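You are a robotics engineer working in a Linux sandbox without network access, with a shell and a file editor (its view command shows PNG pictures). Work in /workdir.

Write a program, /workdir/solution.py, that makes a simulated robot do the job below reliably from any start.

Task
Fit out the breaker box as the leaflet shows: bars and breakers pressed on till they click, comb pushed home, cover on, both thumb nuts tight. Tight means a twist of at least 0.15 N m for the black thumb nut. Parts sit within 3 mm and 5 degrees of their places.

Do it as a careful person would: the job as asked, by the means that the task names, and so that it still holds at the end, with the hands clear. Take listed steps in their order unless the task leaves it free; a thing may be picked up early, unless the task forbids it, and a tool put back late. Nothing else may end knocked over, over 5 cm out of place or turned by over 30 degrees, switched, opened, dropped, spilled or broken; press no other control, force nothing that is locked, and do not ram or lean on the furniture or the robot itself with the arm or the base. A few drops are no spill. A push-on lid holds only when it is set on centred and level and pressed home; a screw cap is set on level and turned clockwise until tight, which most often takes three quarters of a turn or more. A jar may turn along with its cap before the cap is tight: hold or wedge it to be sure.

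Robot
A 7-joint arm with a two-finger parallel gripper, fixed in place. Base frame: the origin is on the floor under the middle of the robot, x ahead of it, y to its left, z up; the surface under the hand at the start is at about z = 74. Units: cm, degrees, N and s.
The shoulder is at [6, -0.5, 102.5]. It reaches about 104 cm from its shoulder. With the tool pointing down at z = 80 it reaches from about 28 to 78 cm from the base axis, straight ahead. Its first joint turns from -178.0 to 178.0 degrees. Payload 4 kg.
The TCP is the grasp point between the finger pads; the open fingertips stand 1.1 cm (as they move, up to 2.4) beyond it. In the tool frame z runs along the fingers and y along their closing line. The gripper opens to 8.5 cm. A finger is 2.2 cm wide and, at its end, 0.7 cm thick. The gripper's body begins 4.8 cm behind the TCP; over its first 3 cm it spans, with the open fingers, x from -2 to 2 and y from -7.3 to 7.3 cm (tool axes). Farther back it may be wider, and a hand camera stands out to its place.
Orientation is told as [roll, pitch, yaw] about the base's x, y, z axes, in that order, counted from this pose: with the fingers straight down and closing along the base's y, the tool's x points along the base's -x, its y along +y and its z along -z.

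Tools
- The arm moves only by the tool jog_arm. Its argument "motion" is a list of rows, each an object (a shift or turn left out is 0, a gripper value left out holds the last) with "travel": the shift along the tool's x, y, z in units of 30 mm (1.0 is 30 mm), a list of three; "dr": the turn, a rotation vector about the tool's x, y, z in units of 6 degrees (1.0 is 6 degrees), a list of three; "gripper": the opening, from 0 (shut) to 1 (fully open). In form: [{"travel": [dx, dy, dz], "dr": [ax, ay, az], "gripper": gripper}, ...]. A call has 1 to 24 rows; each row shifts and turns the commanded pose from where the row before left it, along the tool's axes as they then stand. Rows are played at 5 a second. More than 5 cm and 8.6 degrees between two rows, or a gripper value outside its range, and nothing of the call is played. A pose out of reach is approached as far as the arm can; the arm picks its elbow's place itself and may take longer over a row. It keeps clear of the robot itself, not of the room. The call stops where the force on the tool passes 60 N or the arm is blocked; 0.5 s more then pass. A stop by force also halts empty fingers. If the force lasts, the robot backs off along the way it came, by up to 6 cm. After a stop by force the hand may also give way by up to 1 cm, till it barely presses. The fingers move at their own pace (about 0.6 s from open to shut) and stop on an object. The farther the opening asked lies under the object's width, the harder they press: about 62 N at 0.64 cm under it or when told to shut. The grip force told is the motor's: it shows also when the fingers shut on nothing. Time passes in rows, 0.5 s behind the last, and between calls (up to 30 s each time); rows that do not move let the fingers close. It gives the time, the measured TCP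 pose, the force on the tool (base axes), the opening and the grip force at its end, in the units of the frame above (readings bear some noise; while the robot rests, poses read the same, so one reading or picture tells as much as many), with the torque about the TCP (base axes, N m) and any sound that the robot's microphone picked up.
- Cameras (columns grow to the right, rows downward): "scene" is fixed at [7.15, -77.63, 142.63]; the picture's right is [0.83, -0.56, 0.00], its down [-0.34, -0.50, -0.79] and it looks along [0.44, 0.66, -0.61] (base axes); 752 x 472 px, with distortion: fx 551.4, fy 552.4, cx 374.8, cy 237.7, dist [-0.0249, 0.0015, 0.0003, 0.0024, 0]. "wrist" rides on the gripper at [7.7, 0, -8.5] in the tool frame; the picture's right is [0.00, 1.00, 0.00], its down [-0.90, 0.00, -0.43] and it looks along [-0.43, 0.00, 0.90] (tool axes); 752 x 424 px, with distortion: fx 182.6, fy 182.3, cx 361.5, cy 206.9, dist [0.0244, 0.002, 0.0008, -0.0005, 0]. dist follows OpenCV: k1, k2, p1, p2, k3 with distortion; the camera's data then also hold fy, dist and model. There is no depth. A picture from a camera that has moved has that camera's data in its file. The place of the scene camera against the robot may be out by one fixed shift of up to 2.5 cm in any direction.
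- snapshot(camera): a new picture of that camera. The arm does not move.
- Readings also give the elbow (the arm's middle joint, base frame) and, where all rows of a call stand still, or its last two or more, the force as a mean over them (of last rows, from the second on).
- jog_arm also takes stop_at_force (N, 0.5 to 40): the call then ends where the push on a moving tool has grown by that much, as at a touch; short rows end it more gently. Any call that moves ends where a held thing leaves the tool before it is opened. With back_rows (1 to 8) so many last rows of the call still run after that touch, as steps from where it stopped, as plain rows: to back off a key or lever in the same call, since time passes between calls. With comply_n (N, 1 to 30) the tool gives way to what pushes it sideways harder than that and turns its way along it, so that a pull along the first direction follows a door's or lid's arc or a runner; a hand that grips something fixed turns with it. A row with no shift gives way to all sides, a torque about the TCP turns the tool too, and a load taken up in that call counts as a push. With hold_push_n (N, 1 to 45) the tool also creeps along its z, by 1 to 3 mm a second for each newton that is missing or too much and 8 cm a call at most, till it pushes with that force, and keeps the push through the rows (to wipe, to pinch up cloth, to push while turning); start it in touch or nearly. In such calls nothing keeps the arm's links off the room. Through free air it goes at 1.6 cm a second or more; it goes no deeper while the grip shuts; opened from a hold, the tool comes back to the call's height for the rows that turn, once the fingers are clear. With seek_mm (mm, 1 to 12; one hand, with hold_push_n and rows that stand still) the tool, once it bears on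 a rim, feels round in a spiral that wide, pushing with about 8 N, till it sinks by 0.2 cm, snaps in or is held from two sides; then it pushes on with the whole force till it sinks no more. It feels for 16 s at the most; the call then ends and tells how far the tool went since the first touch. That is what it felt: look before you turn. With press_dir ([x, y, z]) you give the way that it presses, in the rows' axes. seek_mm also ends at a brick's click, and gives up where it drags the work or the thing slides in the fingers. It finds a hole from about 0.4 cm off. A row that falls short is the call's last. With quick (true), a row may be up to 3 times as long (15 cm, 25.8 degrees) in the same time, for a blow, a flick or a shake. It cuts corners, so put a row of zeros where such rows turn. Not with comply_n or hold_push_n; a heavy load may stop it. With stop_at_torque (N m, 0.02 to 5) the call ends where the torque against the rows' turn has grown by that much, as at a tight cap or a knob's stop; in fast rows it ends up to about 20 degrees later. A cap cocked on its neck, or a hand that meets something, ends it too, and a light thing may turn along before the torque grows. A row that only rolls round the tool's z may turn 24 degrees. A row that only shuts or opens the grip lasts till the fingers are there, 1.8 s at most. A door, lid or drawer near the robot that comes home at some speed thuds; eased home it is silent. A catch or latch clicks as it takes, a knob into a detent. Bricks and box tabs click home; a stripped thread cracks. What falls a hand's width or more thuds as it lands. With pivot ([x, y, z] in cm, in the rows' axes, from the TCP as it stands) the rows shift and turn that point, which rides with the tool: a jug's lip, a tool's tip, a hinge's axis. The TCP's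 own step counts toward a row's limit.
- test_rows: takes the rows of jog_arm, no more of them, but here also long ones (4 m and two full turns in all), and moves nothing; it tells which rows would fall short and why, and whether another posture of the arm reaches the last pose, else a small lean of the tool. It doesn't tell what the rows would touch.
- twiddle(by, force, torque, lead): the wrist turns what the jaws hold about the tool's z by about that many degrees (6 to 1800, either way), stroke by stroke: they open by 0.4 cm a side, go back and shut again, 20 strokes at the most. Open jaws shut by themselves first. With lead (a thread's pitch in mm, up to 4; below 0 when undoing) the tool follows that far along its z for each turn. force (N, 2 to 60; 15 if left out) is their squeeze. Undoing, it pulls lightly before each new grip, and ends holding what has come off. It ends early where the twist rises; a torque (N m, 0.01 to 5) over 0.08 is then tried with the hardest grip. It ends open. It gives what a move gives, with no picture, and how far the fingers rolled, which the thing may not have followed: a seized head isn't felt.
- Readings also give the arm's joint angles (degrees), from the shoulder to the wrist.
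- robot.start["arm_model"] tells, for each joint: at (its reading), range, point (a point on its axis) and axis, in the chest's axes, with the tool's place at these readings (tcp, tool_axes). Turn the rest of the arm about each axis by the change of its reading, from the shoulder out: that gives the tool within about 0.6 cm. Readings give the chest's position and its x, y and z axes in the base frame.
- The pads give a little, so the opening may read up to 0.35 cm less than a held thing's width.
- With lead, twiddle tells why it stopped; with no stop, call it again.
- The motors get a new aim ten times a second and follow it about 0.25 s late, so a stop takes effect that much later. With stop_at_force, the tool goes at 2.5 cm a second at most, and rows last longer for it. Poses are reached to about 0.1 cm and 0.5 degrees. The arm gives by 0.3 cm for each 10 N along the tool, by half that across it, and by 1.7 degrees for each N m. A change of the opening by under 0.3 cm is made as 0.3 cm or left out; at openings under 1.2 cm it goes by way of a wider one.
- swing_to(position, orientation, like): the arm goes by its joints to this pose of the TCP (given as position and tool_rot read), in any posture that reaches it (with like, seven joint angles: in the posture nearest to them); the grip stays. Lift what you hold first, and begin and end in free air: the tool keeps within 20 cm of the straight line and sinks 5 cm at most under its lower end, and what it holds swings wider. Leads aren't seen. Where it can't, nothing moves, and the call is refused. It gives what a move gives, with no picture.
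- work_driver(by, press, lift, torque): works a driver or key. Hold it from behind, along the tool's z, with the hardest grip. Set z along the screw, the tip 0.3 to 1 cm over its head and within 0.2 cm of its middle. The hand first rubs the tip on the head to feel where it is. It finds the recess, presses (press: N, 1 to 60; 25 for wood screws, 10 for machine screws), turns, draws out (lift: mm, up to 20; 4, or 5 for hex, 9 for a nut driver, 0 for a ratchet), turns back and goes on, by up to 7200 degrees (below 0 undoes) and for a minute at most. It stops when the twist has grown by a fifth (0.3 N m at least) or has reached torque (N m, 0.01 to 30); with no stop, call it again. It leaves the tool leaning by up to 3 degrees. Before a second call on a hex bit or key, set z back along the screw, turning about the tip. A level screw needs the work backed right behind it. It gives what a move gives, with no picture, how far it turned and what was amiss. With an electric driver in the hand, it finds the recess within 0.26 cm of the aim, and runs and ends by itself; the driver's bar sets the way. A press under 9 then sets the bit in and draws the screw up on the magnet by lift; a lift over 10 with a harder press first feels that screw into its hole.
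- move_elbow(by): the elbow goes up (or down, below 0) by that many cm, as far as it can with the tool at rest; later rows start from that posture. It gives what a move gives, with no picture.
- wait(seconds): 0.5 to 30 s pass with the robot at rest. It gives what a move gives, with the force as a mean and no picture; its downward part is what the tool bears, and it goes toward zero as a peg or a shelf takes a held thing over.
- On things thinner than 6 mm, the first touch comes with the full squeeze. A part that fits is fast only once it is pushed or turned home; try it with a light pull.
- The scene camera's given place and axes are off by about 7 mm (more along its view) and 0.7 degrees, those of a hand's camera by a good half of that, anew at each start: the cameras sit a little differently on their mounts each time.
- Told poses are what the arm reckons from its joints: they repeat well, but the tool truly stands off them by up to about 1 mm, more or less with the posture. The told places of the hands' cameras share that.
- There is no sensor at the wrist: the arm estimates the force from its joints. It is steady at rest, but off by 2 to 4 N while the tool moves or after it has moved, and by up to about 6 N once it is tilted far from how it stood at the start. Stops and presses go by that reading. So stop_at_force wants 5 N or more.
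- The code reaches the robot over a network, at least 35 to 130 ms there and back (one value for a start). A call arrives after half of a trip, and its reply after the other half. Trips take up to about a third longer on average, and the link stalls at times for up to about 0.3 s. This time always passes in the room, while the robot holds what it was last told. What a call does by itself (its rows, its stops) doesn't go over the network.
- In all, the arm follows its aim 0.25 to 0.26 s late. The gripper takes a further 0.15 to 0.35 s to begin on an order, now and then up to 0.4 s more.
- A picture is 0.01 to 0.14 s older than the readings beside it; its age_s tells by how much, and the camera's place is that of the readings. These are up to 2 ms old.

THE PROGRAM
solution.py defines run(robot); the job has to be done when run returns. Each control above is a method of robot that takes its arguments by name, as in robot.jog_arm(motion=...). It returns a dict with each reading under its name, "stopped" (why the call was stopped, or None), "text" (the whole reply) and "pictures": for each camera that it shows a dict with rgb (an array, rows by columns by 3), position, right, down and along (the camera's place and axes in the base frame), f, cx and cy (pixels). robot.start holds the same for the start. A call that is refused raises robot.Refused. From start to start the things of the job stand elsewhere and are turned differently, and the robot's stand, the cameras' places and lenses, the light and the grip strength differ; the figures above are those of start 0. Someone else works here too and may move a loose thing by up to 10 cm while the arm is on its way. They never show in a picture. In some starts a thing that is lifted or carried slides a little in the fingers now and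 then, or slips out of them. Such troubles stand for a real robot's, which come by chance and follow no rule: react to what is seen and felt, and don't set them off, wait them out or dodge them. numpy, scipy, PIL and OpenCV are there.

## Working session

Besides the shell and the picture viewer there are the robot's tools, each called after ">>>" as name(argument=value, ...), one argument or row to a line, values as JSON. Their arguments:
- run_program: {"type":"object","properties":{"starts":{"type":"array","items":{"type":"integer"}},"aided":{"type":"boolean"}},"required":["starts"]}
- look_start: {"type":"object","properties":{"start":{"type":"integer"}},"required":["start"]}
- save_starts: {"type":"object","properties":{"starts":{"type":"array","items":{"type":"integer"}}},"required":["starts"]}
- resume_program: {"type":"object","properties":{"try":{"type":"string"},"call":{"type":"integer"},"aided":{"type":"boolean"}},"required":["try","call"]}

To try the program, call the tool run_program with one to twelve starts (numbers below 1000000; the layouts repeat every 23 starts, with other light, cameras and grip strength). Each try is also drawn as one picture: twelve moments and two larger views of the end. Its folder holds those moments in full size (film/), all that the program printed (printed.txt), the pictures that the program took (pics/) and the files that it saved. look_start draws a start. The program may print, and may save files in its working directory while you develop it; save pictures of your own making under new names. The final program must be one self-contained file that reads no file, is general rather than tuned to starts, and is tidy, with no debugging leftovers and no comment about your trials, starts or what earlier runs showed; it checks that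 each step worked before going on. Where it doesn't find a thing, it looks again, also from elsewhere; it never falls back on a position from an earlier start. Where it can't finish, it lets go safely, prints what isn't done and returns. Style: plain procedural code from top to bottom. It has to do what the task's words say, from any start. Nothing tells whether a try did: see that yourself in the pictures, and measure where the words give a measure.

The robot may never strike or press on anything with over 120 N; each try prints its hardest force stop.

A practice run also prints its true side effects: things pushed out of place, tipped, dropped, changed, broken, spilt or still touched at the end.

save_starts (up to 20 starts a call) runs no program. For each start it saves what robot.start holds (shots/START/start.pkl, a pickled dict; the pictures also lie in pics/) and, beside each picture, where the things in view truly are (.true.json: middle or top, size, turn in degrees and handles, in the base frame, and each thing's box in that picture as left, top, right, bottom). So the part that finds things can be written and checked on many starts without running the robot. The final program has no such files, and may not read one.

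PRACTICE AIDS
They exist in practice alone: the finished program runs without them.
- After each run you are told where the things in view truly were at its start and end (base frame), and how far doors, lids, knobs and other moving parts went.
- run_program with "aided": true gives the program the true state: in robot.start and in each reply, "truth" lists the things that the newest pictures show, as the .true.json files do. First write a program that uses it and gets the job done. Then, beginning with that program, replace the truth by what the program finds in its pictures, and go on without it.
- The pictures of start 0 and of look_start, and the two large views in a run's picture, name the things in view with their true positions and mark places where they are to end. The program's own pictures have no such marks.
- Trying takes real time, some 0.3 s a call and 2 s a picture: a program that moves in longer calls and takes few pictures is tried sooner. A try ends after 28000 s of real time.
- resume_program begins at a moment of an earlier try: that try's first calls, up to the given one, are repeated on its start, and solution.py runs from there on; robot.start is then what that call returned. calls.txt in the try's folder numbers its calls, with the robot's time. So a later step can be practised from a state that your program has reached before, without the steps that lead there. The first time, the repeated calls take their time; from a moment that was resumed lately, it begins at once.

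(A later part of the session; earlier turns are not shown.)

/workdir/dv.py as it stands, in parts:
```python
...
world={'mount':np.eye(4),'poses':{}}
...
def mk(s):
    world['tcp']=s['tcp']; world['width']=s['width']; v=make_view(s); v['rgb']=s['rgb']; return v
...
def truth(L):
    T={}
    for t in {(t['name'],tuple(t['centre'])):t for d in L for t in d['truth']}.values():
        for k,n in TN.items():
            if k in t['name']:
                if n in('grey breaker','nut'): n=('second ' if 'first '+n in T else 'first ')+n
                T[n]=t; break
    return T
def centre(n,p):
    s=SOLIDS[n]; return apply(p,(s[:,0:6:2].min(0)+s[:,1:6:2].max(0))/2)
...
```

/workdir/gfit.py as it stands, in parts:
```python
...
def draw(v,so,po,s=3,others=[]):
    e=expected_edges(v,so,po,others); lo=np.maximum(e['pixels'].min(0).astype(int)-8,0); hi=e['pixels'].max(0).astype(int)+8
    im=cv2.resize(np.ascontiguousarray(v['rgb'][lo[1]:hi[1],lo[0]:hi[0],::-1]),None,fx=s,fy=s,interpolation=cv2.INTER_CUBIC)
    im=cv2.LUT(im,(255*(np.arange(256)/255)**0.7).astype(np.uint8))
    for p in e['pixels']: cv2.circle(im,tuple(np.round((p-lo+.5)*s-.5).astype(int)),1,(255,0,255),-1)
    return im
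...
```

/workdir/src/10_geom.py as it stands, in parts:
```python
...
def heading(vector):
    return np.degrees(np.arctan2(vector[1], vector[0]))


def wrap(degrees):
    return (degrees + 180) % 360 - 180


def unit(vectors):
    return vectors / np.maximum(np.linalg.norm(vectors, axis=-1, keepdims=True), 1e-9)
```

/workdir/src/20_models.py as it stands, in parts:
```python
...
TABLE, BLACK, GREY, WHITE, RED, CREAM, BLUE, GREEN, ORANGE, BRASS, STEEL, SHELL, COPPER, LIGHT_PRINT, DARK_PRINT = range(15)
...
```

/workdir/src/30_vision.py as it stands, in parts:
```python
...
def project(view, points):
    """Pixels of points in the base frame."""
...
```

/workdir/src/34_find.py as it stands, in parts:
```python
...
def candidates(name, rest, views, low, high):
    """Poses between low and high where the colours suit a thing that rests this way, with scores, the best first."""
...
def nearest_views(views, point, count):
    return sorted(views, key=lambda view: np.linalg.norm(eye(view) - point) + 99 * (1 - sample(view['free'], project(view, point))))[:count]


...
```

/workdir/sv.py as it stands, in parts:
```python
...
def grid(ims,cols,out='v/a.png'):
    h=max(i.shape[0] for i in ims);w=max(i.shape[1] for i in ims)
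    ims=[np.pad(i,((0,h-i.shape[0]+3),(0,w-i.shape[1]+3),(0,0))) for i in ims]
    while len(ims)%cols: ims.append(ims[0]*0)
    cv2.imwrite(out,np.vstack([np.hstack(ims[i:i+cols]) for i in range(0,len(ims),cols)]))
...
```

```bash
cd /workdir; cat src/30_vision.py src/32_fit.py
```

```text
# ---------------------------------------------------------------- pictures and model fitting

def project(view, points):
    """Pixels of points in the base frame."""
    local = apply(inverse(view['told'] @ world['mount']), points)
    depth = np.maximum(local[..., 2], 0.5)
    x, y = np.clip(local[..., 0] / depth, -4, 4), np.clip(local[..., 1] / depth, -4, 4)
    fx, fy, cx, cy, k1, k2, p1, p2 = view['lens']
    r2 = x * x + y * y
    gain = 1 + k1 * r2 + k2 * r2 * r2
    return np.stack([(x * gain + 2 * p1 * x * y + p2 * (r2 + 2 * x * x)) * fx + cx,
                     (y * gain + p1 * (r2 + 2 * y * y) + 2 * p2 * x * y) * fy + cy], -1)


def eye(view):
    return (view['told'] @ world['mount'])[:3, 3]


def sample(image, pixels):
    """Values of an image at pixels of any shape; zero outside."""
    flat = pixels.reshape(-1, 2).astype(np.float32)
    grid = np.pad(flat, ((0, 1024 - len(flat) % 1024), (0, 0))).reshape(-1, 1024, 2)
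    values = cv2.remap(image, grid, None, cv2.INTER_LINEAR)
    return values.reshape((-1,) + image.shape[2:])[:len(flat)].reshape(pixels.shape[:-1] + image.shape[2:])


def make_view(picture):
    """A picture of the hand camera with the fingers masked out and its colours relative to the table's."""
    axes = Rotation.from_matrix(np.column_stack([picture['right'], picture['down'], picture['along']])).as_matrix()
    view = {'told': frame(picture['position'], axes),
            'lens': (picture['f'], picture['fy'], picture['cx'], picture['cy'], *picture['dist'][:4])}
    rgb = picture['rgb'].astype(np.float32)
    hidden = np.ones(rgb.shape[:2], np.uint8)
    hidden[1:int(picture['cy'] + 0.56 * picture['fy']), 1:-1] = 0
    for box in corners(hand_solids(world['width'])[:10]):
        cv2.fillConvexPoly(hidden, cv2.convexHull(np.round(project(view, apply(world['tcp'], box))).astype(np.int32)), 1)
    view['free'] = 1 - cv2.dilate(hidden, np.ones((7, 7))).astype(np.float32)
    pixels = project(view, table_grid((world['front'], -60), (world['foot'], 60))[::3, ::3])
    colours = sample(rgb, pixels[sample(view['free'], pixels) > 0.99])
    colours = colours[(colours.mean(1) > 45) & (colours.max(1) < 240)]
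    if len(colours) > 40:
        blueness = colours[:, 2] / (colours[:, 0] + 5)
        world['table colour'] = np.median(colours[blueness >= np.percentile(blueness, 75)], 0)
    view['image'] = rgb / world['table colour']
    return view


def cast(origin, rays, bodies):
    """What the rays meet first: distance in ray lengths, body, paint and the face's normal."""
    depth = np.full(len(rays), np.inf)
    owner = np.full(len(rays), -1)
    paint = np.full(len(rays), TABLE)
    normal = np.tile(Z, (len(rays), 1))
    length = np.linalg.norm(rays, axis=1)
    for index, (solids, pose) in enumerate(bodies):
        low, high = solids[:, 0:6:2], solids[:, 1:6:2]
        middle = apply(pose, (low.min(0) + high.max(0)) / 2) - origin
        radius = np.linalg.norm(high.max(0) - low.min(0)) / 2
        near = np.flatnonzero(middle @ middle - (rays @ middle / length) ** 2 < radius ** 2)
        if not len(near):
            continue
        start = apply(inverse(pose), origin)
        way = (rays[near] @ pose[:3, :3] + 1e-9)[:, None]
        a, b = (low - start) / way, (high - start) / way
        enter, leave = np.minimum(a, b), np.maximum(a, b)
        for k in np.flatnonzero(solids[:, 7]):
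            off, flat = start[:2] - (low[k, :2] + high[k, :2]) / 2, way[:, 0, :2]
            square, dot = (flat ** 2).sum(1), flat @ off
            root = dot ** 2 - square * (off @ off - ((high[k, 0] - low[k, 0]) / 2) ** 2)
            half = np.where(root > 0, np.sqrt(np.abs(root)), -1e6)
            enter[:, k, :2], leave[:, k, :2] = ((-dot - half) / square)[:, None], ((-dot + half) / square)[:, None]
        hit = enter.max(2)
        hit = np.where((hit < leave.min(2)) & (hit > 0), hit, np.inf)
        first = hit.argmin(1)
        won = np.flatnonzero(hit[np.arange(len(near)), first] < depth[near])
        rows, first = near[won], first[won]
        depth[rows], owner[rows], paint[rows] = hit[won, first], index, solids[first, 6]
        normal[rows] = pose[:3, :3].T[enter[won, first].argmax(1)]
    normal *= -np.sign((normal * rays).sum(1, keepdims=True))
    return depth, owner, paint, normal


def outline(solids, viewpoint, spacing):
    """Points along the edges of the solids, and the edges' directions."""
    points, ways = [], []
    for solid in solids[solids[:, 6] < LIGHT_PRINT]:
        low, high = solid[0:6:2], solid[1:6:2]
        levels = (low[2], high[2]) if high[2] - low[2] > 0.05 else (high[2],)
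        lines = []
        if solid[7]:
            middle, radius = (low + high) / 2 * [1, 1, 0], (high[0] - low[0]) / 2
            angles = np.linspace(0, 2 * np.pi, max(8, int(2 * np.pi * radius / spacing)), endpoint=False)
            ring = np.stack([np.cos(angles), np.sin(angles), 0 * angles], 1)
            for z in levels:
                points.append(middle + radius * ring + z * Z)
                ways.append(np.cross(Z, ring))
            toward = (viewpoint - middle) * [1, 1, 0]
            if np.linalg.norm(toward) > 1.5 * radius:
                spread = np.degrees(np.arccos(radius / np.linalg.norm(toward)))
                lines = [(middle + turn(Z, s) @ unit(toward) * radius + low[2] * Z, 2) for s in (spread, -spread)]
        else:
            lines += [((low[0], y, z), 0) for y in (low[1], high[1]) for z in levels]
            lines += [((x, low[1], z), 1) for x in (low[0], high[0]) for z in levels]
            lines += [((x, y, low[2]), 2) for x in (low[0], high[0]) for y in (low[1], high[1])]
        for start, axis in lines:
            size = high[axis] - low[axis]
            if size > 0.3:
                count = max(1, int(size / spacing))
                points.append(start + np.outer((np.arange(count) + 0.5) * size / count, np.eye(3)[axis]))
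                ways.append(np.tile(np.eye(3)[axis], (count, 1)))
    return np.vstack(points), np.vstack(ways)


def expected_edges(view, solids, pose, others):
    """The edges of a body that a picture should show, each with the contrast it should have."""
    origin = eye(view)
    spacing = max(0.2, np.linalg.norm(origin - pose[:3, 3]) / 55)
    local, ways = outline(solids, apply(inverse(pose), origin), spacing)
    points, ways = apply(pose, local), ways @ pose[:3, :3].T
    pixels = project(view, points)
    along = project(view, points + 0.01 * ways) - pixels
    keep = (sample(view['free'], pixels) > 0.99) & (np.linalg.norm(along, axis=1) * spacing > 0.008)
    points, ways, pixels, along = points[keep], ways[keep], pixels[keep], along[keep]
    across = unit(along)[:, ::-1] * [1, -1]
    side = unit(np.cross(ways, points - origin))
    rate = ((project(view, points + 0.01 * side) - pixels) * across).sum(1) * 100
    offsets = np.array([-1.8, -0.05, 0.05, 1.8])[:, None, None] * (side / rate[:, None])
    rays = points - origin + offsets
    depth, owner, paint, normal = cast(origin, rays.reshape(-1, 3), [(solids, pose)] + others)
    depth, owner, paint, normal = depth.reshape(4, -1), owner.reshape(4, -1), paint.reshape(4, -1), normal.reshape(4, -1, 3)
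    shade = PAINTS[paint] * (0.75 + 0.25 * normal[..., 2:])
    alike = [(paint[i] == paint[i + 1]) & ((normal[i] * normal[i + 1]).sum(1) > 0.9) for i in range(3)]
    seen = (np.abs(np.minimum(depth[1], depth[2]) - 1) < 0.004) & ((owner[1] == 0) | (owner[2] == 0))
    step = np.maximum(depth[1], depth[2]) > 1.03
    keep = seen & (~alike[1] | step) & alike[0] & alike[2]
    return {'points': points[keep], 'pixels': pixels[keep], 'across': across[keep],
            'contrast': (shade[2] - shade[1])[keep], 'same': (paint[1] == paint[2])[keep]}


def find_edges(view, edges, reach):
    """How far across each expected edge the picture has one, and how strong that is."""
    offsets = np.arange(-reach - 1.5, reach + 1.6, 0.5)
    across, rows = edges['across'], np.arange(len(edges['across']))
    line = edges['pixels'][:, None] + offsets[None, :, None] * across[:, None]
    along = (across[:, ::-1] * [1, -1])[:, None]
    profile = sum(sample(view['image'], line + k * along) for k in (-1, 0, 1)) / 3
    slope = (profile[:, 4:] - profile[:, :-4]) * 0.5 + (profile[:, 3:-1] - profile[:, 1:-3])
    slope /= 0.35 + 0.8 * profile[:, 2:-2].mean(2, keepdims=True)
    offsets = offsets[3:-3]
    signed = (slope * unit(edges['contrast'])[:, None]).sum(2)
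    sure = (np.linalg.norm(edges['contrast'], axis=1) > 0.6) & ~edges['same']
    response = np.where(sure[:, None], signed, np.linalg.norm(slope, axis=2))
    left, middle, right = response[:, :-2], response[:, 1:-1], response[:, 2:]
    peaks = np.sqrt(np.where((middle >= left) & (middle > right), np.maximum(middle, 0), 0))
    centre = np.zeros(len(rows))
    if reach > 3:
        # All edges first vote for one common shift of the picture.
        shifts = np.mgrid[-reach:reach + 0.1, -reach:reach + 0.1].reshape(2, -1)
        shifts = across @ shifts[:, np.linalg.norm(shifts, axis=0) <= reach - 1]
        votes = peaks @ np.exp(-0.5 * ((offsets[:, None] - offsets) / 1.2) ** 2)
        centre = shifts[:, votes[rows[:, None], np.round((shifts - offsets[0]) * 2).astype(int)].sum(0).argmax()]
    best = (peaks * np.exp(-0.5 * ((offsets - centre[:, None]) / min(reach, 3)) ** 2)).argmax(1)
    left, middle, right = left[rows, best], middle[rows, best], right[rows, best]
    fine = np.clip(0.25 * (right - left) / np.maximum(2 * middle - left - right, 1e-6), -0.25, 0.25)
    return offsets[best] + fine, peaks[rows, best] ** 2

def bodies_but(*names):
    return [(SOLIDS[name], pose) for name, pose in world['poses'].items() if name not in names]


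def edge_equations(view, name, pose, reach):
    """Misfits of a thing's edges in a picture, their weights, and how they change with its pose and the camera's."""
    edges = expected_edges(view, SOLIDS[name], pose, bodies_but(name))
    if not len(edges['points']):
        return np.zeros(0), np.zeros(0), np.zeros(0), np.zeros((0, 12))
    misfit, strength = find_edges(view, edges, reach)
    points = edges['points']
    gradient = ((project(view, points[:, None] + 0.01 * np.eye(3)) - edges['pixels'][:, None])
                * edges['across'][:, None]).sum(2) * 100
    rates = []
    for sign, axes in ((1, pose), (-1, view['told'] @ world['mount'])):
        along = sign * gradient @ axes[:3, :3]
        rates += [along, np.radians(np.cross(apply(inverse(axes), points), along))]
    plainness = np.clip(np.linalg.norm(edges['contrast'], axis=1), 0.15, 1)
    return misfit, np.clip(strength / 0.5, 0, 1) * (strength > 0.08), plainness, np.hstack(rates)


def fit(poses, views, reaches, slack=ON_TABLE, axes=np.eye(3), calibrate=False):
    """Refines poses by the edges in the views. slack: how far shifts and turns about the given axes may go."""
    poses, size = dict(poses), 6 * len(poses) + 6
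    prior, gone = np.zeros((size, size)), np.zeros(size)
    for k, pose in enumerate(poses.values()):
        own = np.kron(np.eye(2), axes.T @ pose[:3, :3]) / np.array(slack)[:, None]
        prior[6 * k:6 * k + 6, 6 * k:6 * k + 6] = own.T @ own
    prior[-6:, -6:] = np.diag(np.array([0.25] * 3 + [0.4] * 3) ** -2.0) * (1 if calibrate else 1e12)
    for reach in reaches:
        misfits, weights, rates = [], [], []
        for k, (name, pose) in enumerate(poses.items()):
            for view in views:
                misfit, weight, _, rate = edge_equations(view, name, pose, reach)
                wide = np.zeros((len(rate), size))
                wide[:, 6 * k:6 * k + 6], wide[:, -6:] = rate[:, :6], rate[:, 6:]
                misfits.append(misfit), weights.append(weight), rates.append(wide)
        misfit, weight, rate = np.concatenate(misfits), np.concatenate(weights), np.vstack(rates)
        step = np.zeros(size)
        for softness in (1, 0.6, 0.4, 0.3, 0.3):
            trust = weight / (1 + ((misfit - rate @ step) / (softness * reach)) ** 2)
            step = np.linalg.solve((rate.T * trust) @ rate + prior, (rate.T * trust) @ misfit - prior @ gone)
        gone += step
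        poses = {name: pose @ nudge(step[6 * k:6 * k + 6]) for k, (name, pose) in enumerate(poses.items())}
        world['mount'] = world['mount'] @ nudge(step[-6:])
    return poses
```

```bash
cd /workdir; cat src/34_find.py src/40_arm.py dv.py t.py both.sh dev_survey.py
```

```text
def tones(colours):
    """Colours on a scale where differences in brightness and in hue count about alike."""
    logs = np.log(colours + 0.15)
    return np.stack([logs.mean(-1), 1.5 * (logs[..., 0] - logs[..., 1]), 1.5 * (logs[..., 2] - logs[..., 1])], -1)


def table_grid(low, high):
    xs, ys = np.arange(low[0], high[0], CELL), np.arange(low[1], high[1], CELL)
    return np.stack(np.meshgrid(xs, ys, [TABLE_Z], indexing='ij'), -1)[:, :, 0]


def top_view(views, grid):
    """The tones at a grid of points, each mostly from the pictures that look straightest down on it."""
    total, weights = 1e-16 * np.ones(3), 1e-16
    for view in views:
        pixels, rays = project(view, grid), eye(view) - grid
        weight = (sample(view['free'], pixels) * rays[..., 2] ** 4 / (rays ** 2).sum(-1) ** 4)[..., None]
        total, weights = total + weight * sample(view['image'], pixels), weights + weight
    return tones(total / weights).astype(np.float32)


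def from_above(name, pose, points):
    """The points moved up or down onto a thing or the table, and the paints there."""
    origin = np.array([0, 0, TABLE_Z + 1e4])
    depth, owner, paint, _ = cast(origin, points * [1, 1, 0] - 1e4 * Z, [(SOLIDS[name], pose)])
    return np.c_[points[:, :2], TABLE_Z + np.round(1e4 * (1 - np.where(owner == 0, depth, 1)), 1)], paint


def template(name, rotation):
    """A resting thing from above: points with their tones, and pairs of points across edges with their contrasts."""
    pose = resting(name, rotation)
    wanted = tones(PAINTS * np.where(np.arange(len(PAINTS)) == TABLE, 0.75, 1)[:, None]).astype(np.float32)
    draw = np.random.default_rng(0)
    half = apply(pose, corners(SOLIDS[name]).reshape(-1, 3))[:, :2].max(0) + 0.9
    points, paint = from_above(name, pose, table_grid(-half, half).reshape(-1, 3))
    if name != 'base':
        points[paint == TABLE, 2] = np.percentile(points[paint != TABLE, 2], 70, method='nearest')
    share = np.bincount(paint)[paint] ** -0.3
    chosen = draw.choice(len(points), 120, p=share / share.sum())
    edge, ways = outline(SOLIDS[name], np.zeros(3), 0.2)
    edge, across = apply(pose, edge), np.cross(ways @ rotation.T, Z)
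    (one, first), (other, second) = (from_above(name, pose, edge + s * across) for s in (0.3, -0.3))
    one[:, 2] = other[:, 2] = np.maximum(one[:, 2], other[:, 2])
    contrast = wanted[first] - wanted[second]
    pairs = draw.choice(np.flatnonzero((np.abs(one[:, 2] - edge[:, 2]) < 0.1) & (np.linalg.norm(contrast, axis=1) > 0.2)), 100)
    return np.vstack([points[chosen], one[pairs], other[pairs]]), wanted[paint[chosen]], unit(contrast[pairs])


def resemblance(seen, wanted):
    """1 where rows of tones equal those wanted but for their brightness, 0 for bare table."""
    light = seen[..., 0].mean(-1), wanted[:, 0].mean()
    count = len(wanted)
    both = seen.reshape(seen.shape[:-2] + (-1,)) @ wanted.ravel() - count * light[0] * light[1]
    power = np.einsum('...ij,...ij', seen, seen) + (wanted ** 2).sum() - count * (light[0] ** 2 + light[1] ** 2)
    return 2 * both / power - 0.4 * np.maximum(np.abs(light[0] - light[1]) - 0.25, 0)


def candidates(name, rest, views, low, high):
    """Poses between low and high where the colours suit a thing that rests this way, with scores, the best first."""
    radius = np.linalg.norm(np.ptp(corners(SOLIDS[name]), axis=(0, 1))) / 2
    rim, stride = int((radius + 2) / CELL), 3 if radius > 9 else 2
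    cells = table_grid(low - rim * CELL, high + rim * CELL)
    columns = cells.shape[1]
    spots = np.arange(cells.size // 3).reshape(cells.shape[:2])[rim:-rim:stride, rim:-rim:stride].ravel()
    cells = cells.reshape(-1, 3)
    for solids, pose in bodies_but(name):
        local, box = apply(inverse(pose), cells[spots] + 0.5 * Z), corners(solids).reshape(-1, 3)
        spots = spots[((local < box.min(0) - 0.3) | (local > box.max(0) + 0.3)).any(1)]
    points, wanted, contrast = template(name, rest)
    levels, layer = np.unique(points[:, 2], return_inverse=True)
    maps = np.concatenate([top_view(views, cells + (z - TABLE_Z) * Z) for z in levels])
    around = (np.arange(-1, 2)[:, None] * columns + np.arange(-1, 2)).ravel()
    found = []
    for yaw in range(0, 1 if 'nut' in name else 360, 5 if radius > 9 else 10):
        steps = np.round(points @ turn(Z, yaw).T / CELL).astype(int)
        offsets = layer * len(cells) + steps[:, 0] * columns + steps[:, 1]
        rough = resemblance(maps.take(spots[:, None] + offsets[:40], 0), wanted[:40])
        best = np.unique(spots[np.argsort(rough)[-70:], None] + around)
        area, one, other = np.split(maps.take(best[:, None] + offsets, 0), (len(wanted), -len(contrast)), 1)
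        steps = np.einsum('nij,ij->ni', one - other, contrast)
        scores = 0.4 * resemblance(area, wanted) + 0.6 * (steps / (np.abs(steps) + 0.12)).mean(1)
        found += [(scores[k], yaw, cells[best[k], :2]) for k in np.argsort(scores)[-60:]]
    distinct = []
    for score, yaw, spot in sorted(found, key=lambda entry: -entry[0])[:3000]:
        if len(distinct) < 5 and all(np.hypot(*(spot - other[2])) > 0.15 * radius + 0.5
                                     or abs(wrap(yaw - other[1])) > 25 for other in distinct):
            distinct.append((score, yaw, spot))
    return [(score, resting(name, turn(Z, yaw) @ rest, *spot)) for score, yaw, spot in distinct]


def support(name, pose, views):
    """The share of a thing's expected edges that the views show, and the number of those edges."""
    misfit, weight, plainness = (np.concatenate(part) for part in zip(
        *[edge_equations(view, name, pose, 2)[:3] for view in views]))
    return (plainness * np.minimum(2 * weight, 1) * np.exp(-0.5 * misfit ** 2)).sum() / (plainness.sum() + 2), len(misfit)


def nearest_views(views, point, count):
    return sorted(views, key=lambda view: np.linalg.norm(eye(view) - point) + 99 * (1 - sample(view['free'], project(view, point))))[:count]


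def right_way_round(name, pose, views):
    """The pose or its half turn: whichever has the lever, the teeth or the label where the views show it."""
    if name == 'base' or 'bar' in name or 'nut' in name:
        return pose
    both = [pose, pose @ frame(rotation=turn(Z, 180))]
    if pose[2, 2] < 0.9:
        return max(both, key=lambda pose: support(name, pose, views)[0])
    solids = SOLIDS[name]
    marks = solids[1:2] if name == 'cover' else solids[1:] if name == 'comb' else solids[7:8]
    spread = np.mgrid[0.15:0.9:0.1, 0.15:0.9:0.1, 1:2].reshape(3, -1).T[:, None]
    points = (marks[:, 0:6:2] + spread * (marks[:, 1:6:2] - marks[:, 0:6:2])).reshape(-1, 3)
    contrast = tones(PAINTS[int(marks[0, 6])]) - tones(PAINTS[TABLE if name == 'comb' else int(solids[0, 6])])
    sc=[top_view(views, apply(pose, points)).mean(0) @ unit(contrast) for pose in both]; DEBUG['flip']=abs(sc[0]-sc[1])
    return max(both, key=lambda pose: top_view(views, apply(pose, points)).mean(0) @ contrast)


def find(name, views, low, high):
    """Searches the views for a thing on the table between low and high; returns its support and its pose."""
    results = []
    guesses = sorted((guess for rest in RESTS[name] for guess in candidates(name, rest, views, low, high)), key=lambda guess: -guess[0])
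    for score, pose in guesses:
        if results and max(result[0] for result in results) > 0.5 + score:
            break
        near = nearest_views(views, pose[:3, 3], 3)
        pose = fit({name: pose}, near, (5, 3, 2))[name]
        results.append((score + support(name, pose, near)[0], pose, score))
    DEBUG[name]=results; DEBUG['flip']=9
    pose = max(results, key=lambda result: result[0])[1]
    near = nearest_views(views, pose[:3, 3], 3)
    pose = fit({name: right_way_round(name, pose, near[:2])}, near, (2, 2))[name]
    return support(name, pose, near)[0], pose


def find_strip(views):
    """The x of the table's front edge and of the foot of the leaflet stands."""
    grid = table_grid((28, -55), (95, 55))
    seen = top_view(views, grid)
    shown = sum(sample(view['free'], project(view, grid)) for view in views) > 0
    step = (seen[3:] - seen[:-3]) * (shown[3:] & shown[:-3])[..., None]
    warmer = step[..., 1] - step[..., 2]
    xs = grid[:-3, 0, 0] + 1.5 * CELL
    front = xs[np.clip(step[..., 0] - warmer, -0.6, 0.6).mean(1).argmax()]
    foot = np.clip(step[..., 0] + warmer, -0.2, 0.2).mean(1) * (xs > front + 18)
    return front, xs[np.argmax(foot > 0.75 * foot.max())]

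# ---------------------------------------------------------------- the arm

def take_readings(reply):
    world['tcp'] = frame(reply['position'], Rotation.from_euler('xyz', reply['tool_rot'], degrees=True).as_matrix() @ DOWN)
    world['force'] = np.array(reply['force'], float)
    world['width'] = reply['grip_width']
    world['joints'] = np.array(reply['joint angles'], float)
    world['sounds'] += str(reply.get('heard', ''))


def rows_through(start, poses, step, angle):
    rows = []
    for pose in poses:
        distance, degrees = apart(start, pose)
        count = int(max(1, np.ceil(distance / step), np.ceil(degrees / angle)))
        shift, rotation = (pose[:3, 3] - start[:3, 3]) / count, start[:3, :3]
        spin = twist(rotation.T @ pose[:3, :3]) / count
        for _ in range(count):
            rows.append({'travel': (rotation.T @ shift / 3).tolist(), 'dr': (spin / 6).tolist()})
            rotation = rotation @ Rotation.from_rotvec(spin, degrees=True).as_matrix()
        start = pose
    return rows


def move(poses, step=4.0, width=None, **options):
    """Moves the tool through the poses; returns why it ended early, or nothing."""
    rows = rows_through(world['aim'], poses, step, 8.4)
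    if width is not None:
        rows[0]['gripper'] = float(np.clip(width / 8.5, 0, 1))
    for first in range(0, len(rows), 24):
        reply = world['robot'].jog_arm(motion=rows[first:first + 24], **options)
        take_readings(reply)
        reason = reply['stopped'] or next((key for key in reply if 'out of reach' in key), '')
        if reason:
            world['aim'] = world['tcp']
            return reason
    world['aim'] = poses[-1]
    if np.linalg.norm(world['force']) < 5:
        error = inverse(world['aim']) @ world['tcp']
        world['aim'] = world['aim'] @ nudge(0.3 * np.r_[error[:3, 3], twist(error[:3, :3])])
    return ''


def tool_pose(position, roll=0.0, lean=(0, 0, 0)):
    """The tool, pointing down but for its lean; at roll 0 its camera is on the side away from the robot."""
    flat = turn(Z, heading(position) + 180 + roll) @ DOWN
    return frame(position, Rotation.from_rotvec(lean, degrees=True).as_matrix() @ flat)


def roll_and_lean(pose):
    lean = unit(np.cross(-Z, pose[:3, 2])) * np.degrees(np.arccos(np.clip(-pose[2, 2], -1, 1)))
    flat = Rotation.from_rotvec(-lean, degrees=True).as_matrix() @ pose[:3, :3] @ DOWN
    return wrap(heading(flat[:, 0]) - heading(pose[:3, 3]) - 180), lean


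def spare_reach(poses):
    """How far, in cm, poses stay inside the arm's stretch, fold and wrist bend."""
    upper, fore, hand = world['links']
    axis = poses[..., :3, 2]
    wrist = poses[..., :3, 3] - hand * axis
    line = wrist - world['shoulder'] * Z - world['offset'] * unit(wrist * [1, 1, 0])
    distance = np.linalg.norm(line, axis=-1)
    along = unit(line)
    cosine = np.clip((distance ** 2 + fore ** 2 - upper ** 2) / (2 * distance * fore), -1, 1)[..., None]
    forearm = along * cosine - unit(Z - along * along[..., 2:]) * np.sqrt(1 - cosine ** 2)
    bend = np.degrees(np.arccos(np.clip((forearm * axis).sum(-1), -1, 1)))
    return np.minimum(np.minimum(upper + fore - distance, distance - 25), (114 - bend) / 3)
import pickle,glob,sys,time
from sv import grid
ON_TABLE=(3,3,.02,.05,.05,15)
CELL=.3;DEBUG={}
DOWN=__import__('numpy').diag([-1.,1,-1])
for f in sorted(glob.glob('src/[123]*.py')): exec(compile(open(f).read(),f,'exec'))
world={'mount':np.eye(4),'poses':{}}
world.update(front=36,foot=84)
def mk(s):
    world['tcp']=s['tcp']; world['width']=s['width']; v=make_view(s); v['rgb']=s['rgb']; return v
TN={'base':'base','cover':'cover','comb':'comb','blue':'blue bar','green':'green bar','red':'main switch','leak':'earth leakage unit','white':'white breaker','black b':'black breaker','grey':'grey breaker','nut':'nut'}
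def truth(L):
    T={}
    for t in {(t['name'],tuple(t['centre'])):t for d in L for t in d['truth']}.values():
        for k,n in TN.items():
            if k in t['name']:
                if n in('grey breaker','nut'): n=('second ' if 'first '+n in T else 'first ')+n
                T[n]=t; break
    return T
def centre(n,p):
    s=SOLIDS[n]; return apply(p,(s[:,0:6:2].min(0)+s[:,1:6:2].max(0))/2)
def tposes(n,t):
    Rs=[np.eye(3)] if not t['tilt'] else [turn(X,90),turn(X,-90)] if 'bar' in n else [turn(Y,90),turn(Y,-90)]
    out=[]
    for R in Rs:
        for dy in((0,) if not t['tilt'] else (0,90,180,270)):
            p=frame([0,0,0],turn(Z,t['yaw']+dy)@R); p[:3,3]=t['centre']-centre(n,p)
            s=SOLIDS[n]; p[2,3]+=74-min(apply(p,s[:,0:6:2])[:,2].min(),apply(p,s[:,1:6:2])[:,2].min()); out.append(p)
    return out
def show(v,n,p,k=4,pad=8):
    e=expected_edges(v,SOLIDS[n],p,bodies_but(n))
    if not len(e['pixels']): return np.zeros((9,9,3),np.uint8)
    off,st=find_edges(v,e,2); lo=np.maximum(e['pixels'].min(0).astype(int)-pad,0); hi=e['pixels'].max(0).astype(int)+pad
    im=cv2.resize(np.ascontiguousarray(v['rgb'][lo[1]:hi[1],lo[0]:hi[0],::-1]),None,fx=k,fy=k,interpolation=cv2.INTER_CUBIC)
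    im=cv2.LUT(im,(255*(np.arange(256)/255)**0.7).astype(np.uint8))
    for q,o,s in zip(e['pixels'],off,st): cv2.circle(im,tuple(np.round((q-lo+.5)*k-.5).astype(int)),1,(0,255,0) if s>.1 and abs(o)<.8 else (0,0,255) if s>.1 else (255,0,255),-1)
    return im
exec(open('dv.py').read())
ORDER=['cover','comb','main switch','earth leakage unit','blue bar','green bar','black breaker','white breaker','first grey breaker','second grey breaker','first nut','second nut']
def report(n,T):
    res=DEBUG[n]; best=max(res,key=lambda r:r[0]); p=world['poses'][n]; c=centre(n,p)
    t=min([T[k] for k in T if k.split()[-1]==n.split()[-1] and k.split()[-2:]==n.split()[-2:] or ('nut' in n and 'nut' in k)],key=lambda t:np.linalg.norm(c-t['centre']))
    e=np.linalg.norm(c-t['centre']); dy=wrap(heading(p[:3,0])-t['yaw']) if not t['tilt'] and 'nut' not in n else 0
    if 'bar' in n: dy=wrap(2*dy)/2
    other=[r[0] for r in res if np.linalg.norm(centre(n,r[1])-c)>2 and ('grey' not in n and 'nut' not in n or 'second' in n)]; flip=[r[0] for r in res if np.linalg.norm(centre(n,r[1])-c)<=2 and apart(r[1],p)[1]>20 and not('bar' in n and not t['tilt'])]
    return f"{n[:5]} {best[2]:.2f}+{best[0]-best[2]:.2f}"+(f" o{best[0]-max(other):.2f}" if other else '')+(f" f{DEBUG['flip']:.2f}" if DEBUG['flip']<.5 else '')+(f" BAD{e:.1f},{dy:.0f}" if e>(1.4 if n in('base','cover') else .4) or abs(dy)>4 else '')
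for r in sorted(glob.glob('runs/021*/views.pkl'))[int(sys.argv[1])::2]:
    L=pickle.load(open(r,'rb')); world['mount']=np.eye(4); world.update(front=36,foot=84); V=[mk(s) for s in L[:3]]; T=truth(L); t0=time.time(); world['poses']={}; out=[]; lay={}
    xe,xw=find_strip(V[:3]); world.update(front=xe,foot=xw); V=[mk(s) for s in L]
    for n in('base','cover'):
        world['poses'][n]=find(n,V[:3],np.array([xe+4,-62]),np.array([xw-5,62]))[1]; out.append(report(n,T))
    world['poses'].update(fit({'base':world['poses']['base']},V,(12,6,3,2),calibrate=True))
    xf=min(t['centre'][0] for d in L for t in d['truth'] if 'leaflet' in t['name'])-9.65; lay={}; t1=time.time()
    for n in ORDER:
        world['poses'][n]=find(n,V[7:],np.array([xe,-62]),np.array([xw,62]))[1]; out.append(report(n,T))
    print(r[9:16],round(xe,1),round(xw-xf,1),round(t1-t0),round(time.time()-t1),' | '.join(out),flush=True)
    pickle.dump(dict(world,xf=xw,xe=xe),open(r.replace('views','found'),'wb'))
export OMP_NUM_THREADS=1 OPENBLAS_NUM_THREADS=1; python $1 0 > o0.txt 2>&1 & python $1 1 > o1.txt 2>&1; wait; cat o0.txt o1.txt | sed 's/ 0\./ ./g; s/+0\./+./g; s/o0\./o./g; s/f0\./f./g'
import pickle
DOWN = np.diag([-1., 1., -1.])
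world={'sounds':'','mount':np.eye(4)}
LOG=[]
def safe(p):
    for i in range(60):
        if spare_reach(p)>3: break
        p=shifted(p,-.5*unit(p[:3,3]*[1,1,0]))
    return p
def goto(t):
    t=safe(t); r0,l0=roll_and_lean(world['aim']); r0+=360*round((world['joints'][4]+world['joints'][6]-r0)/360); r1,l1=roll_and_lean(t)
    n=int(max(2,abs(r1-r0)/8,apart(world['aim'],t)[0]/4))+1; p0=world['aim'][:3,3]
    r=move([safe(tool_pose(p0+(t[:3,3]-p0)*s,r0+(r1-r0)*s,l0+(l1-l0)*s)) for s in np.linspace(0,1,n+1)[1:]],step=4.9)
    if r: print('stop',r)
def cam_at(c,yaw,lean=(0,0,0)):
    R=Rotation.from_rotvec(lean,degrees=True).as_matrix()@turn(Z,yaw)@DOWN
    return frame(np.array(c,float)-R@[7.7,0,-8.5],R)
def snap(tag):
    r=world['robot'].snapshot(camera='wrist'); d=dict(r['pictures']['wrist']); d.update(tag=tag,tcp=world['tcp'],width=world['width'],truth=r['truth'],q=world['joints']); LOG.append(d)
def run(robot):
    import time; t0=time.time()
    world['robot']=robot; take_readings(robot.start); world['aim']=world['tcp']
    m=robot.start['arm_model']; P=np.array(m['point']); n=np.linalg.norm
    world['links']=(n(P[3]-P[1]),n(P[5]-P[3]),n(np.array(m['tcp'])-P[5])); world['shoulder']=robot.start['chest position'][2]+P[1,2]; world['offset']=P[0,0]
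    p=world['aim'][:3,3].copy(); p[2]=108; p[0]=min(p[0],45); move([frame(p,world['aim'][:3,:3])])
    for y in(-30,0,30)[::1 if p[1]<0 else -1]:
        goto(cam_at([59,y,118],180,(0,-8,0))); snap('over')
    b=[t for d in LOG for t in d['truth'] if 'base' in t['name']][0]['centre']; bx,by=b[0],b[1]
    L=[t['centre'] for d in LOG for t in d['truth'] if 'leaflet' in t['name']]
    xf=min(l[0] for l in L)-9.65 if L else bx+9
    goto(cam_at([xf-18,by,110],180))
    for yaw,hs in((90,(31,20)),(270,(20,31))):
        for h in hs:
            goto(cam_at([min(bx,xf-13),by+(5 if yaw==90 else -5),74+h],yaw)); snap('cal')
        goto(cam_at([xf-16,by,74+h],180))
    for y in(-45,-28,-11,6,21,36,51):
        goto(cam_at([xf-15,y,101],180,(0,-10,0))); snap('part')
    print('real',round(time.time()-t0),round(t0)%10000,round(time.process_time()),robot.wait(seconds=.5)['time_s'])
    pickle.dump(LOG,open('views.pkl','wb'))
```

View /workdir/start0/pics/000_scene.png

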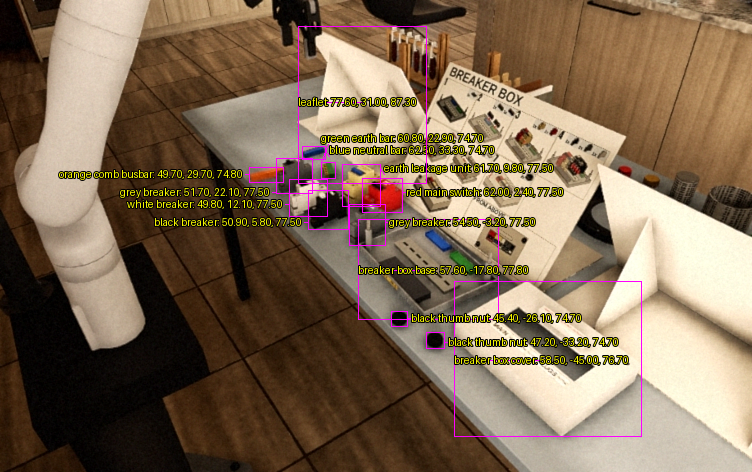

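```bash
cd /workdir; cat sv.py; time bash both.sh t.py
```

```text
import pickle,sys,cv2,numpy as np
def grid(ims,cols,out='v/a.png'):
    h=max(i.shape[0] for i in ims);w=max(i.shape[1] for i in ims)
    ims=[np.pad(i,((0,h-i.shape[0]+3),(0,w-i.shape[1]+3),(0,0))) for i in ims]
    while len(ims)%cols: ims.append(ims[0]*0)
    cv2.imwrite(out,np.vstack([np.hstack(ims[i:i+cols]) for i in range(0,len(ims),cols)]))
if __name__=='__main__':
    L=pickle.load(open(f'runs/{sys.argv[1]}/views.pkl','rb'))
    grid([np.ascontiguousarray(d['rgb'][:280,110:640,::-1]) for d in L],3)
start24 53.1 -0.4 3 10 base .74+.66 | cover .72+.84 f.05 | cover .78+.86 f.06 | comb .89+.43 BAD0.7,-180 | main  .72+.57 | earth .54+.64 | blue  .83+.78 | green .91+.68 | black .52+.37 o.13 f.32 BAD0.6,170 | white .70+.56 | first .59+.58 | secon .53+.35 o.10 BAD3.3,152 | first .92+.63 | secon .92+.54
start26 48.9 1.0 3 9 base .75+.62 | cover .54+.48 f.13 BAD1.6,-0 | cover .63+.83 f.27 | comb .87+.50 BAD0.7,180 | main  .67+.74 o.48 | earth .66+.85 | blue  .85+.70 | green .91+.67 | black .54+.72 | white .77+.75 | first .53+.62 | secon .48+.66 o.33 | first .87+.73 | secon .86+.73
start28 48.0 -0.1 2 10 base .78+.81 | cover .78+.84 f.35 | cover .80+.87 f.36 | comb .84+.56 | main  .87+.71 | earth .64+.82 | blue  .89+.78 | green .92+.71 | black .49+.75 f.45 | white .70+.60 | first .52+.68 | secon .47+.24 o.00 BAD3.9,139 | first .93+.65 | secon .93+.65
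start30 48.0 .1 3 8 base .76+.64 | cover .71+.62 f.32 | cover .76+.75 f.34 | comb .84+.44 BAD0.7,-180 | main  .74+.72 | earth .61+.75 | blue  .89+.73 | green .91+.81 | black .60+.75 | white .68+.71 | first .54+.65 | secon .48+.79 o.49 | first .93+.65 | secon .84+.63
start37 52.8 -0.6 2 8 base .72+.57 | cover .58+.46 f.06 | cover .83+.89 f.31 | comb .86+.48 BAD0.8,179 | main  .78+.76 | earth .75+.86 | blue  .85+.87 | green .91+.75 | black .55+.71 | white .64+.80 | first .61+.73 | secon .54+.36 o.06 BAD3.2,-110 | first .93+.76 | secon .91+.73
start43 57.9 -0.3 2 8 base .76+.69 | cover .71+.77 f.08 | cover .76+.82 f.09 | comb .89+.48 BAD0.6,1 | main  .74+.64 | earth .64+.64 | blue  .87+.80 | green .90+.69 | black .38+.60 o.21 f.46 | white .72+.57 | first .53+.61 | secon .62+.22 o.11 BAD30.6,96 | first .92+.57 | secon .65+.24 o.02 BAD34.1,0
start25 38.7 .2 3 10 base .73+.63 | cover .66+.49 f.15 | cover .80+.86 f.29 | comb .88+.37 BAD0.7,177 | main  .75+.62 | earth .63+.68 | blue  .88+.76 | green .92+.79 | black .63+.70 | white .63+.65 | first .51+.63 | secon .53+.25 o.04 f.34 BAD3.6,45 | first .93+.67 | secon .86+.61
start27 53.4 .0 3 12 base .71+.78 | cover .72+.71 f.12 | cover .77+.90 f.13 | comb .92+.48 BAD0.8,0 | main  .73+.63 | earth .55+.74 | blue  .84+.74 | green .58+.81 | black .49+.32 o.07 BAD11.3,129 | white .37+.32 o.02 BAD41.1,177 | first .60+.22 BAD36.6,-99 | secon .54+.21 o.05 BAD4.9,-5 | first .92+.64 | secon .50+.41 o.01 BAD51.8,0
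start29 43.5 -0.2 3 10 base .70+.68 | cover .77+.78 f.30 | cover .78+.86 f.45 | comb .85+.49 BAD0.6,-177 | main  .78+.69 | earth .66+.84 | blue  .81+.70 | green .90+.78 | black .46+.71 o.39 | white .72+.74 | first .67+.73 | secon .49+.46 o.16 BAD0.5,-9 | first .91+.73 | secon .83+.73
start34 52.5 -0.9 2 9 base .80+.74 | cover .75+.72 f.26 | cover .77+.73 f.32 | comb .89+.49 BAD0.8,0 | main  .89+.66 | earth .69+.71 | blue  .87+.80 | green .64+.91 | black .50+.66 o.36 | white .76+.64 | first .67+.75 | secon .49+.28 o.04 BAD6.0,-7 | first .91+.55 | secon .91+.53
start40 43.2 .6 2 8 base .78+.57 | cover .70+.54 f.15 | cover .73+.84 f.23 | comb .87+.48 BAD0.7,180 | main  .89+.75 | earth .72+.72 | blue  .87+.66 BAD0.7,0 | green .61+.67 | black .52+.58 o.33 f.38 | white .70+.48 | first .61+.66 | secon .51+.58 o.37 | first .91+.56 | secon .91+.59
start44 53.4 .5 2 8 base .79+.70 | cover .79+.55 f.29 | cover .81+.83 f.29 | comb .90+.50 BAD0.7,-179 | main  .68+.69 | earth .62+.79 | blue  .83+.70 BAD1.0,0 | green .88+.77 | black .55+.80 o.49 | white .68+.76 | first .59+.83 | secon .44+.37 o.02 BAD2.8,178 | first .92+.70 | secon .92+.70
real	1m12.447s
user	2m19.186s
sys	0m0.623s
```

```bash
cd /workdir; python - <<'E'
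import re
s=open('src/34_find.py').read()
s=s.replace("""    pairs = draw.choice(np.flatnonzero((np.abs(one[:, 2] - edge[:, 2]) < 0.1) & (np.linalg.norm(contrast, axis=1) > 0.2)), 100)
    return np.vstack([points[chosen], one[pairs], other[pairs]]), wanted[paint[chosen]], unit(contrast[pairs])
""","""    plain = (np.abs(one[:, 2] - edge[:, 2]) < 0.1) & (np.linalg.norm(contrast, axis=1) > 0.2)
    if MODE & 1: plain &= (first + second != TABLE + GREY) | (first * second != 0)
    if MODE & 4 and 'black' in name: plain &= (first * second != 0) | (draw.random(len(first)) < .4)
    pairs = draw.choice(np.flatnonzero(plain), 100)
    return np.vstack([points[chosen], one[pairs], other[pairs]]), wanted[paint[chosen]], unit(contrast[pairs])
""")
s=s.replace("""    share = np.bincount(paint)[paint] ** -0.3
""","""    share = np.bincount(paint)[paint] ** -0.3
    if MODE & 2 and 'grey' in name: share *= paint != TABLE
""")
s=s.replace("len(distinct) < 5","len(distinct) < NC")
open('src/34_find.py','w').write(s)
E
sed -i 's/^CELL=.3;/CELL=.3;MODE=0;NC=5;/' dv.py
cat > t2.py <<'E'
exec(open('dv.py').read())
NC=20
for r in sorted(glob.glob('runs/021*/views.pkl'))[int(sys.argv[1])::2]:
    L=pickle.load(open(r,'rb')); world.update(pickle.load(open(r.replace('views','found'),'rb'))); V=[mk(s) for s in L]; T=truth(L); out=[]
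    P={k:v for k,v in world['poses'].items() if k.split()[-1] not in('breaker','nut')}
    world['poses']=P
    for n,modes in(('first grey breaker',(0,1,3)),('black breaker',(0,4)),('white breaker',(0,))):
      for MODE in modes:
        C=candidates(n,np.eye(3),V[7:],np.array([world['xe'],-62]),np.array([world['xf'],62]))
        o=''
        for k in ([n,'second grey breaker'] if 'grey' in n else [n]):
            t=T[k]; ok=[i for i,(s,p) in enumerate(C) if np.linalg.norm((centre(n,p)-t['centre'])[:2])<.9 and abs(wrap(2*(heading(p[:3,0])-t['yaw'])))<30]
            o+=f" {ok[0]}({C[ok[0]][0]:.2f})" if ok else ' --'
        out.append(f"{n[:3]}{MODE}"+o)
    print(r[9:16],' | '.join(out),flush=True)
E
time bash both.sh t2.py
```

```text
start24 fir0 8(0.49) 0(0.59) | fir1 6(0.61) 0(0.70) | fir3 3(0.68) 0(0.72) | bla0 0(0.52) | bla4 0(0.56) | whi0 0(0.70)
start26 fir0 7(0.48) 1(0.53) | fir1 -- 0(0.75) | fir3 16(0.55) 0(0.78) | bla0 0(0.54) | bla4 0(0.61) | whi0 0(0.77)
start28 fir0 -- 3(0.52) | fir1 0(0.63) 1(0.63) | fir3 0(0.69) 1(0.67) | bla0 0(0.49) | bla4 0(0.56) | whi0 0(0.70)
start30 fir0 4(0.48) 0(0.54) | fir1 4(0.58) 1(0.66) | fir3 3(0.63) 0(0.72) | bla0 0(0.60) | bla4 0(0.69) | whi0 0(0.68)
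start37 fir0 -- 0(0.61) | fir1 -- 0(0.71) | fir3 -- 0(0.73) | bla0 0(0.55) | bla4 0(0.62) | whi0 0(0.64)
start43 fir0 -- 4(0.53) | fir1 -- 2(0.63) | fir3 -- 0(0.71) | bla0 1(0.38) | bla4 0(0.51) | whi0 0(0.72)
start25 fir0 15(0.45) 3(0.51) | fir1 2(0.59) 0(0.64) | fir3 1(0.70) 0(0.72) | bla0 0(0.63) | bla4 0(0.71) | whi0 0(0.63)
start27 fir0 -- 1(0.55) | fir1 -- 1(0.65) | fir3 -- 0(0.74) | bla0 15(0.35) | bla4 3(0.40) | whi0 0(0.63)
start29 fir0 2(0.49) 0(0.67) | fir1 3(0.58) 0(0.78) | fir3 1(0.69) 0(0.82) | bla0 0(0.46) | bla4 0(0.59) | whi0 0(0.72)
start34 fir0 -- 0(0.67) | fir1 3(0.59) 0(0.76) | fir3 2(0.68) 0(0.78) | bla0 0(0.50) | bla4 0(0.65) | whi0 0(0.76)
start40 fir0 7(0.51) 0(0.61) | fir1 9(0.58) 0(0.72) | fir3 3(0.66) 0(0.75) | bla0 0(0.52) | bla4 0(0.52) | whi0 0(0.70)
start44 fir0 6(0.49) 0(0.59) | fir1 3(0.61) 1(0.63) | fir3 2(0.65) 1(0.66) | bla0 0(0.55) | bla4 0(0.63) | whi0 0(0.68)
real	0m11.097s
user	0m21.068s
sys	0m0.506s
```

```bash
cd /workdir; cat > t3.py <<'E'
exec(open('dv.py').read())
ims=[]
for r in [f'runs/021_start{k}/views.pkl' for k in (26,27,37,43)]:
    L=pickle.load(open(r,'rb')); world.update(pickle.load(open(r.replace('views','found'),'rb'))); V=[mk(s) for s in L]; T=truth(L)
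    for n in('first grey breaker','second grey breaker'):
        c=np.array(T[n]['centre'])
        for v in nearest_views(V[7:],c,2):
            q=project(v,c+[0,0,2]).astype(int); im=np.pad(v['rgb'],((60,60),(60,60),(0,0)))[q[1]:q[1]+120,q[0]:q[0]+120,::-1]
            ims.append(cv2.resize(np.ascontiguousarray(im),None,fx=2.2,fy=2.2,interpolation=cv2.INTER_CUBIC))
grid(ims,4)
E
python t3.py
```

```text
(no output)
```

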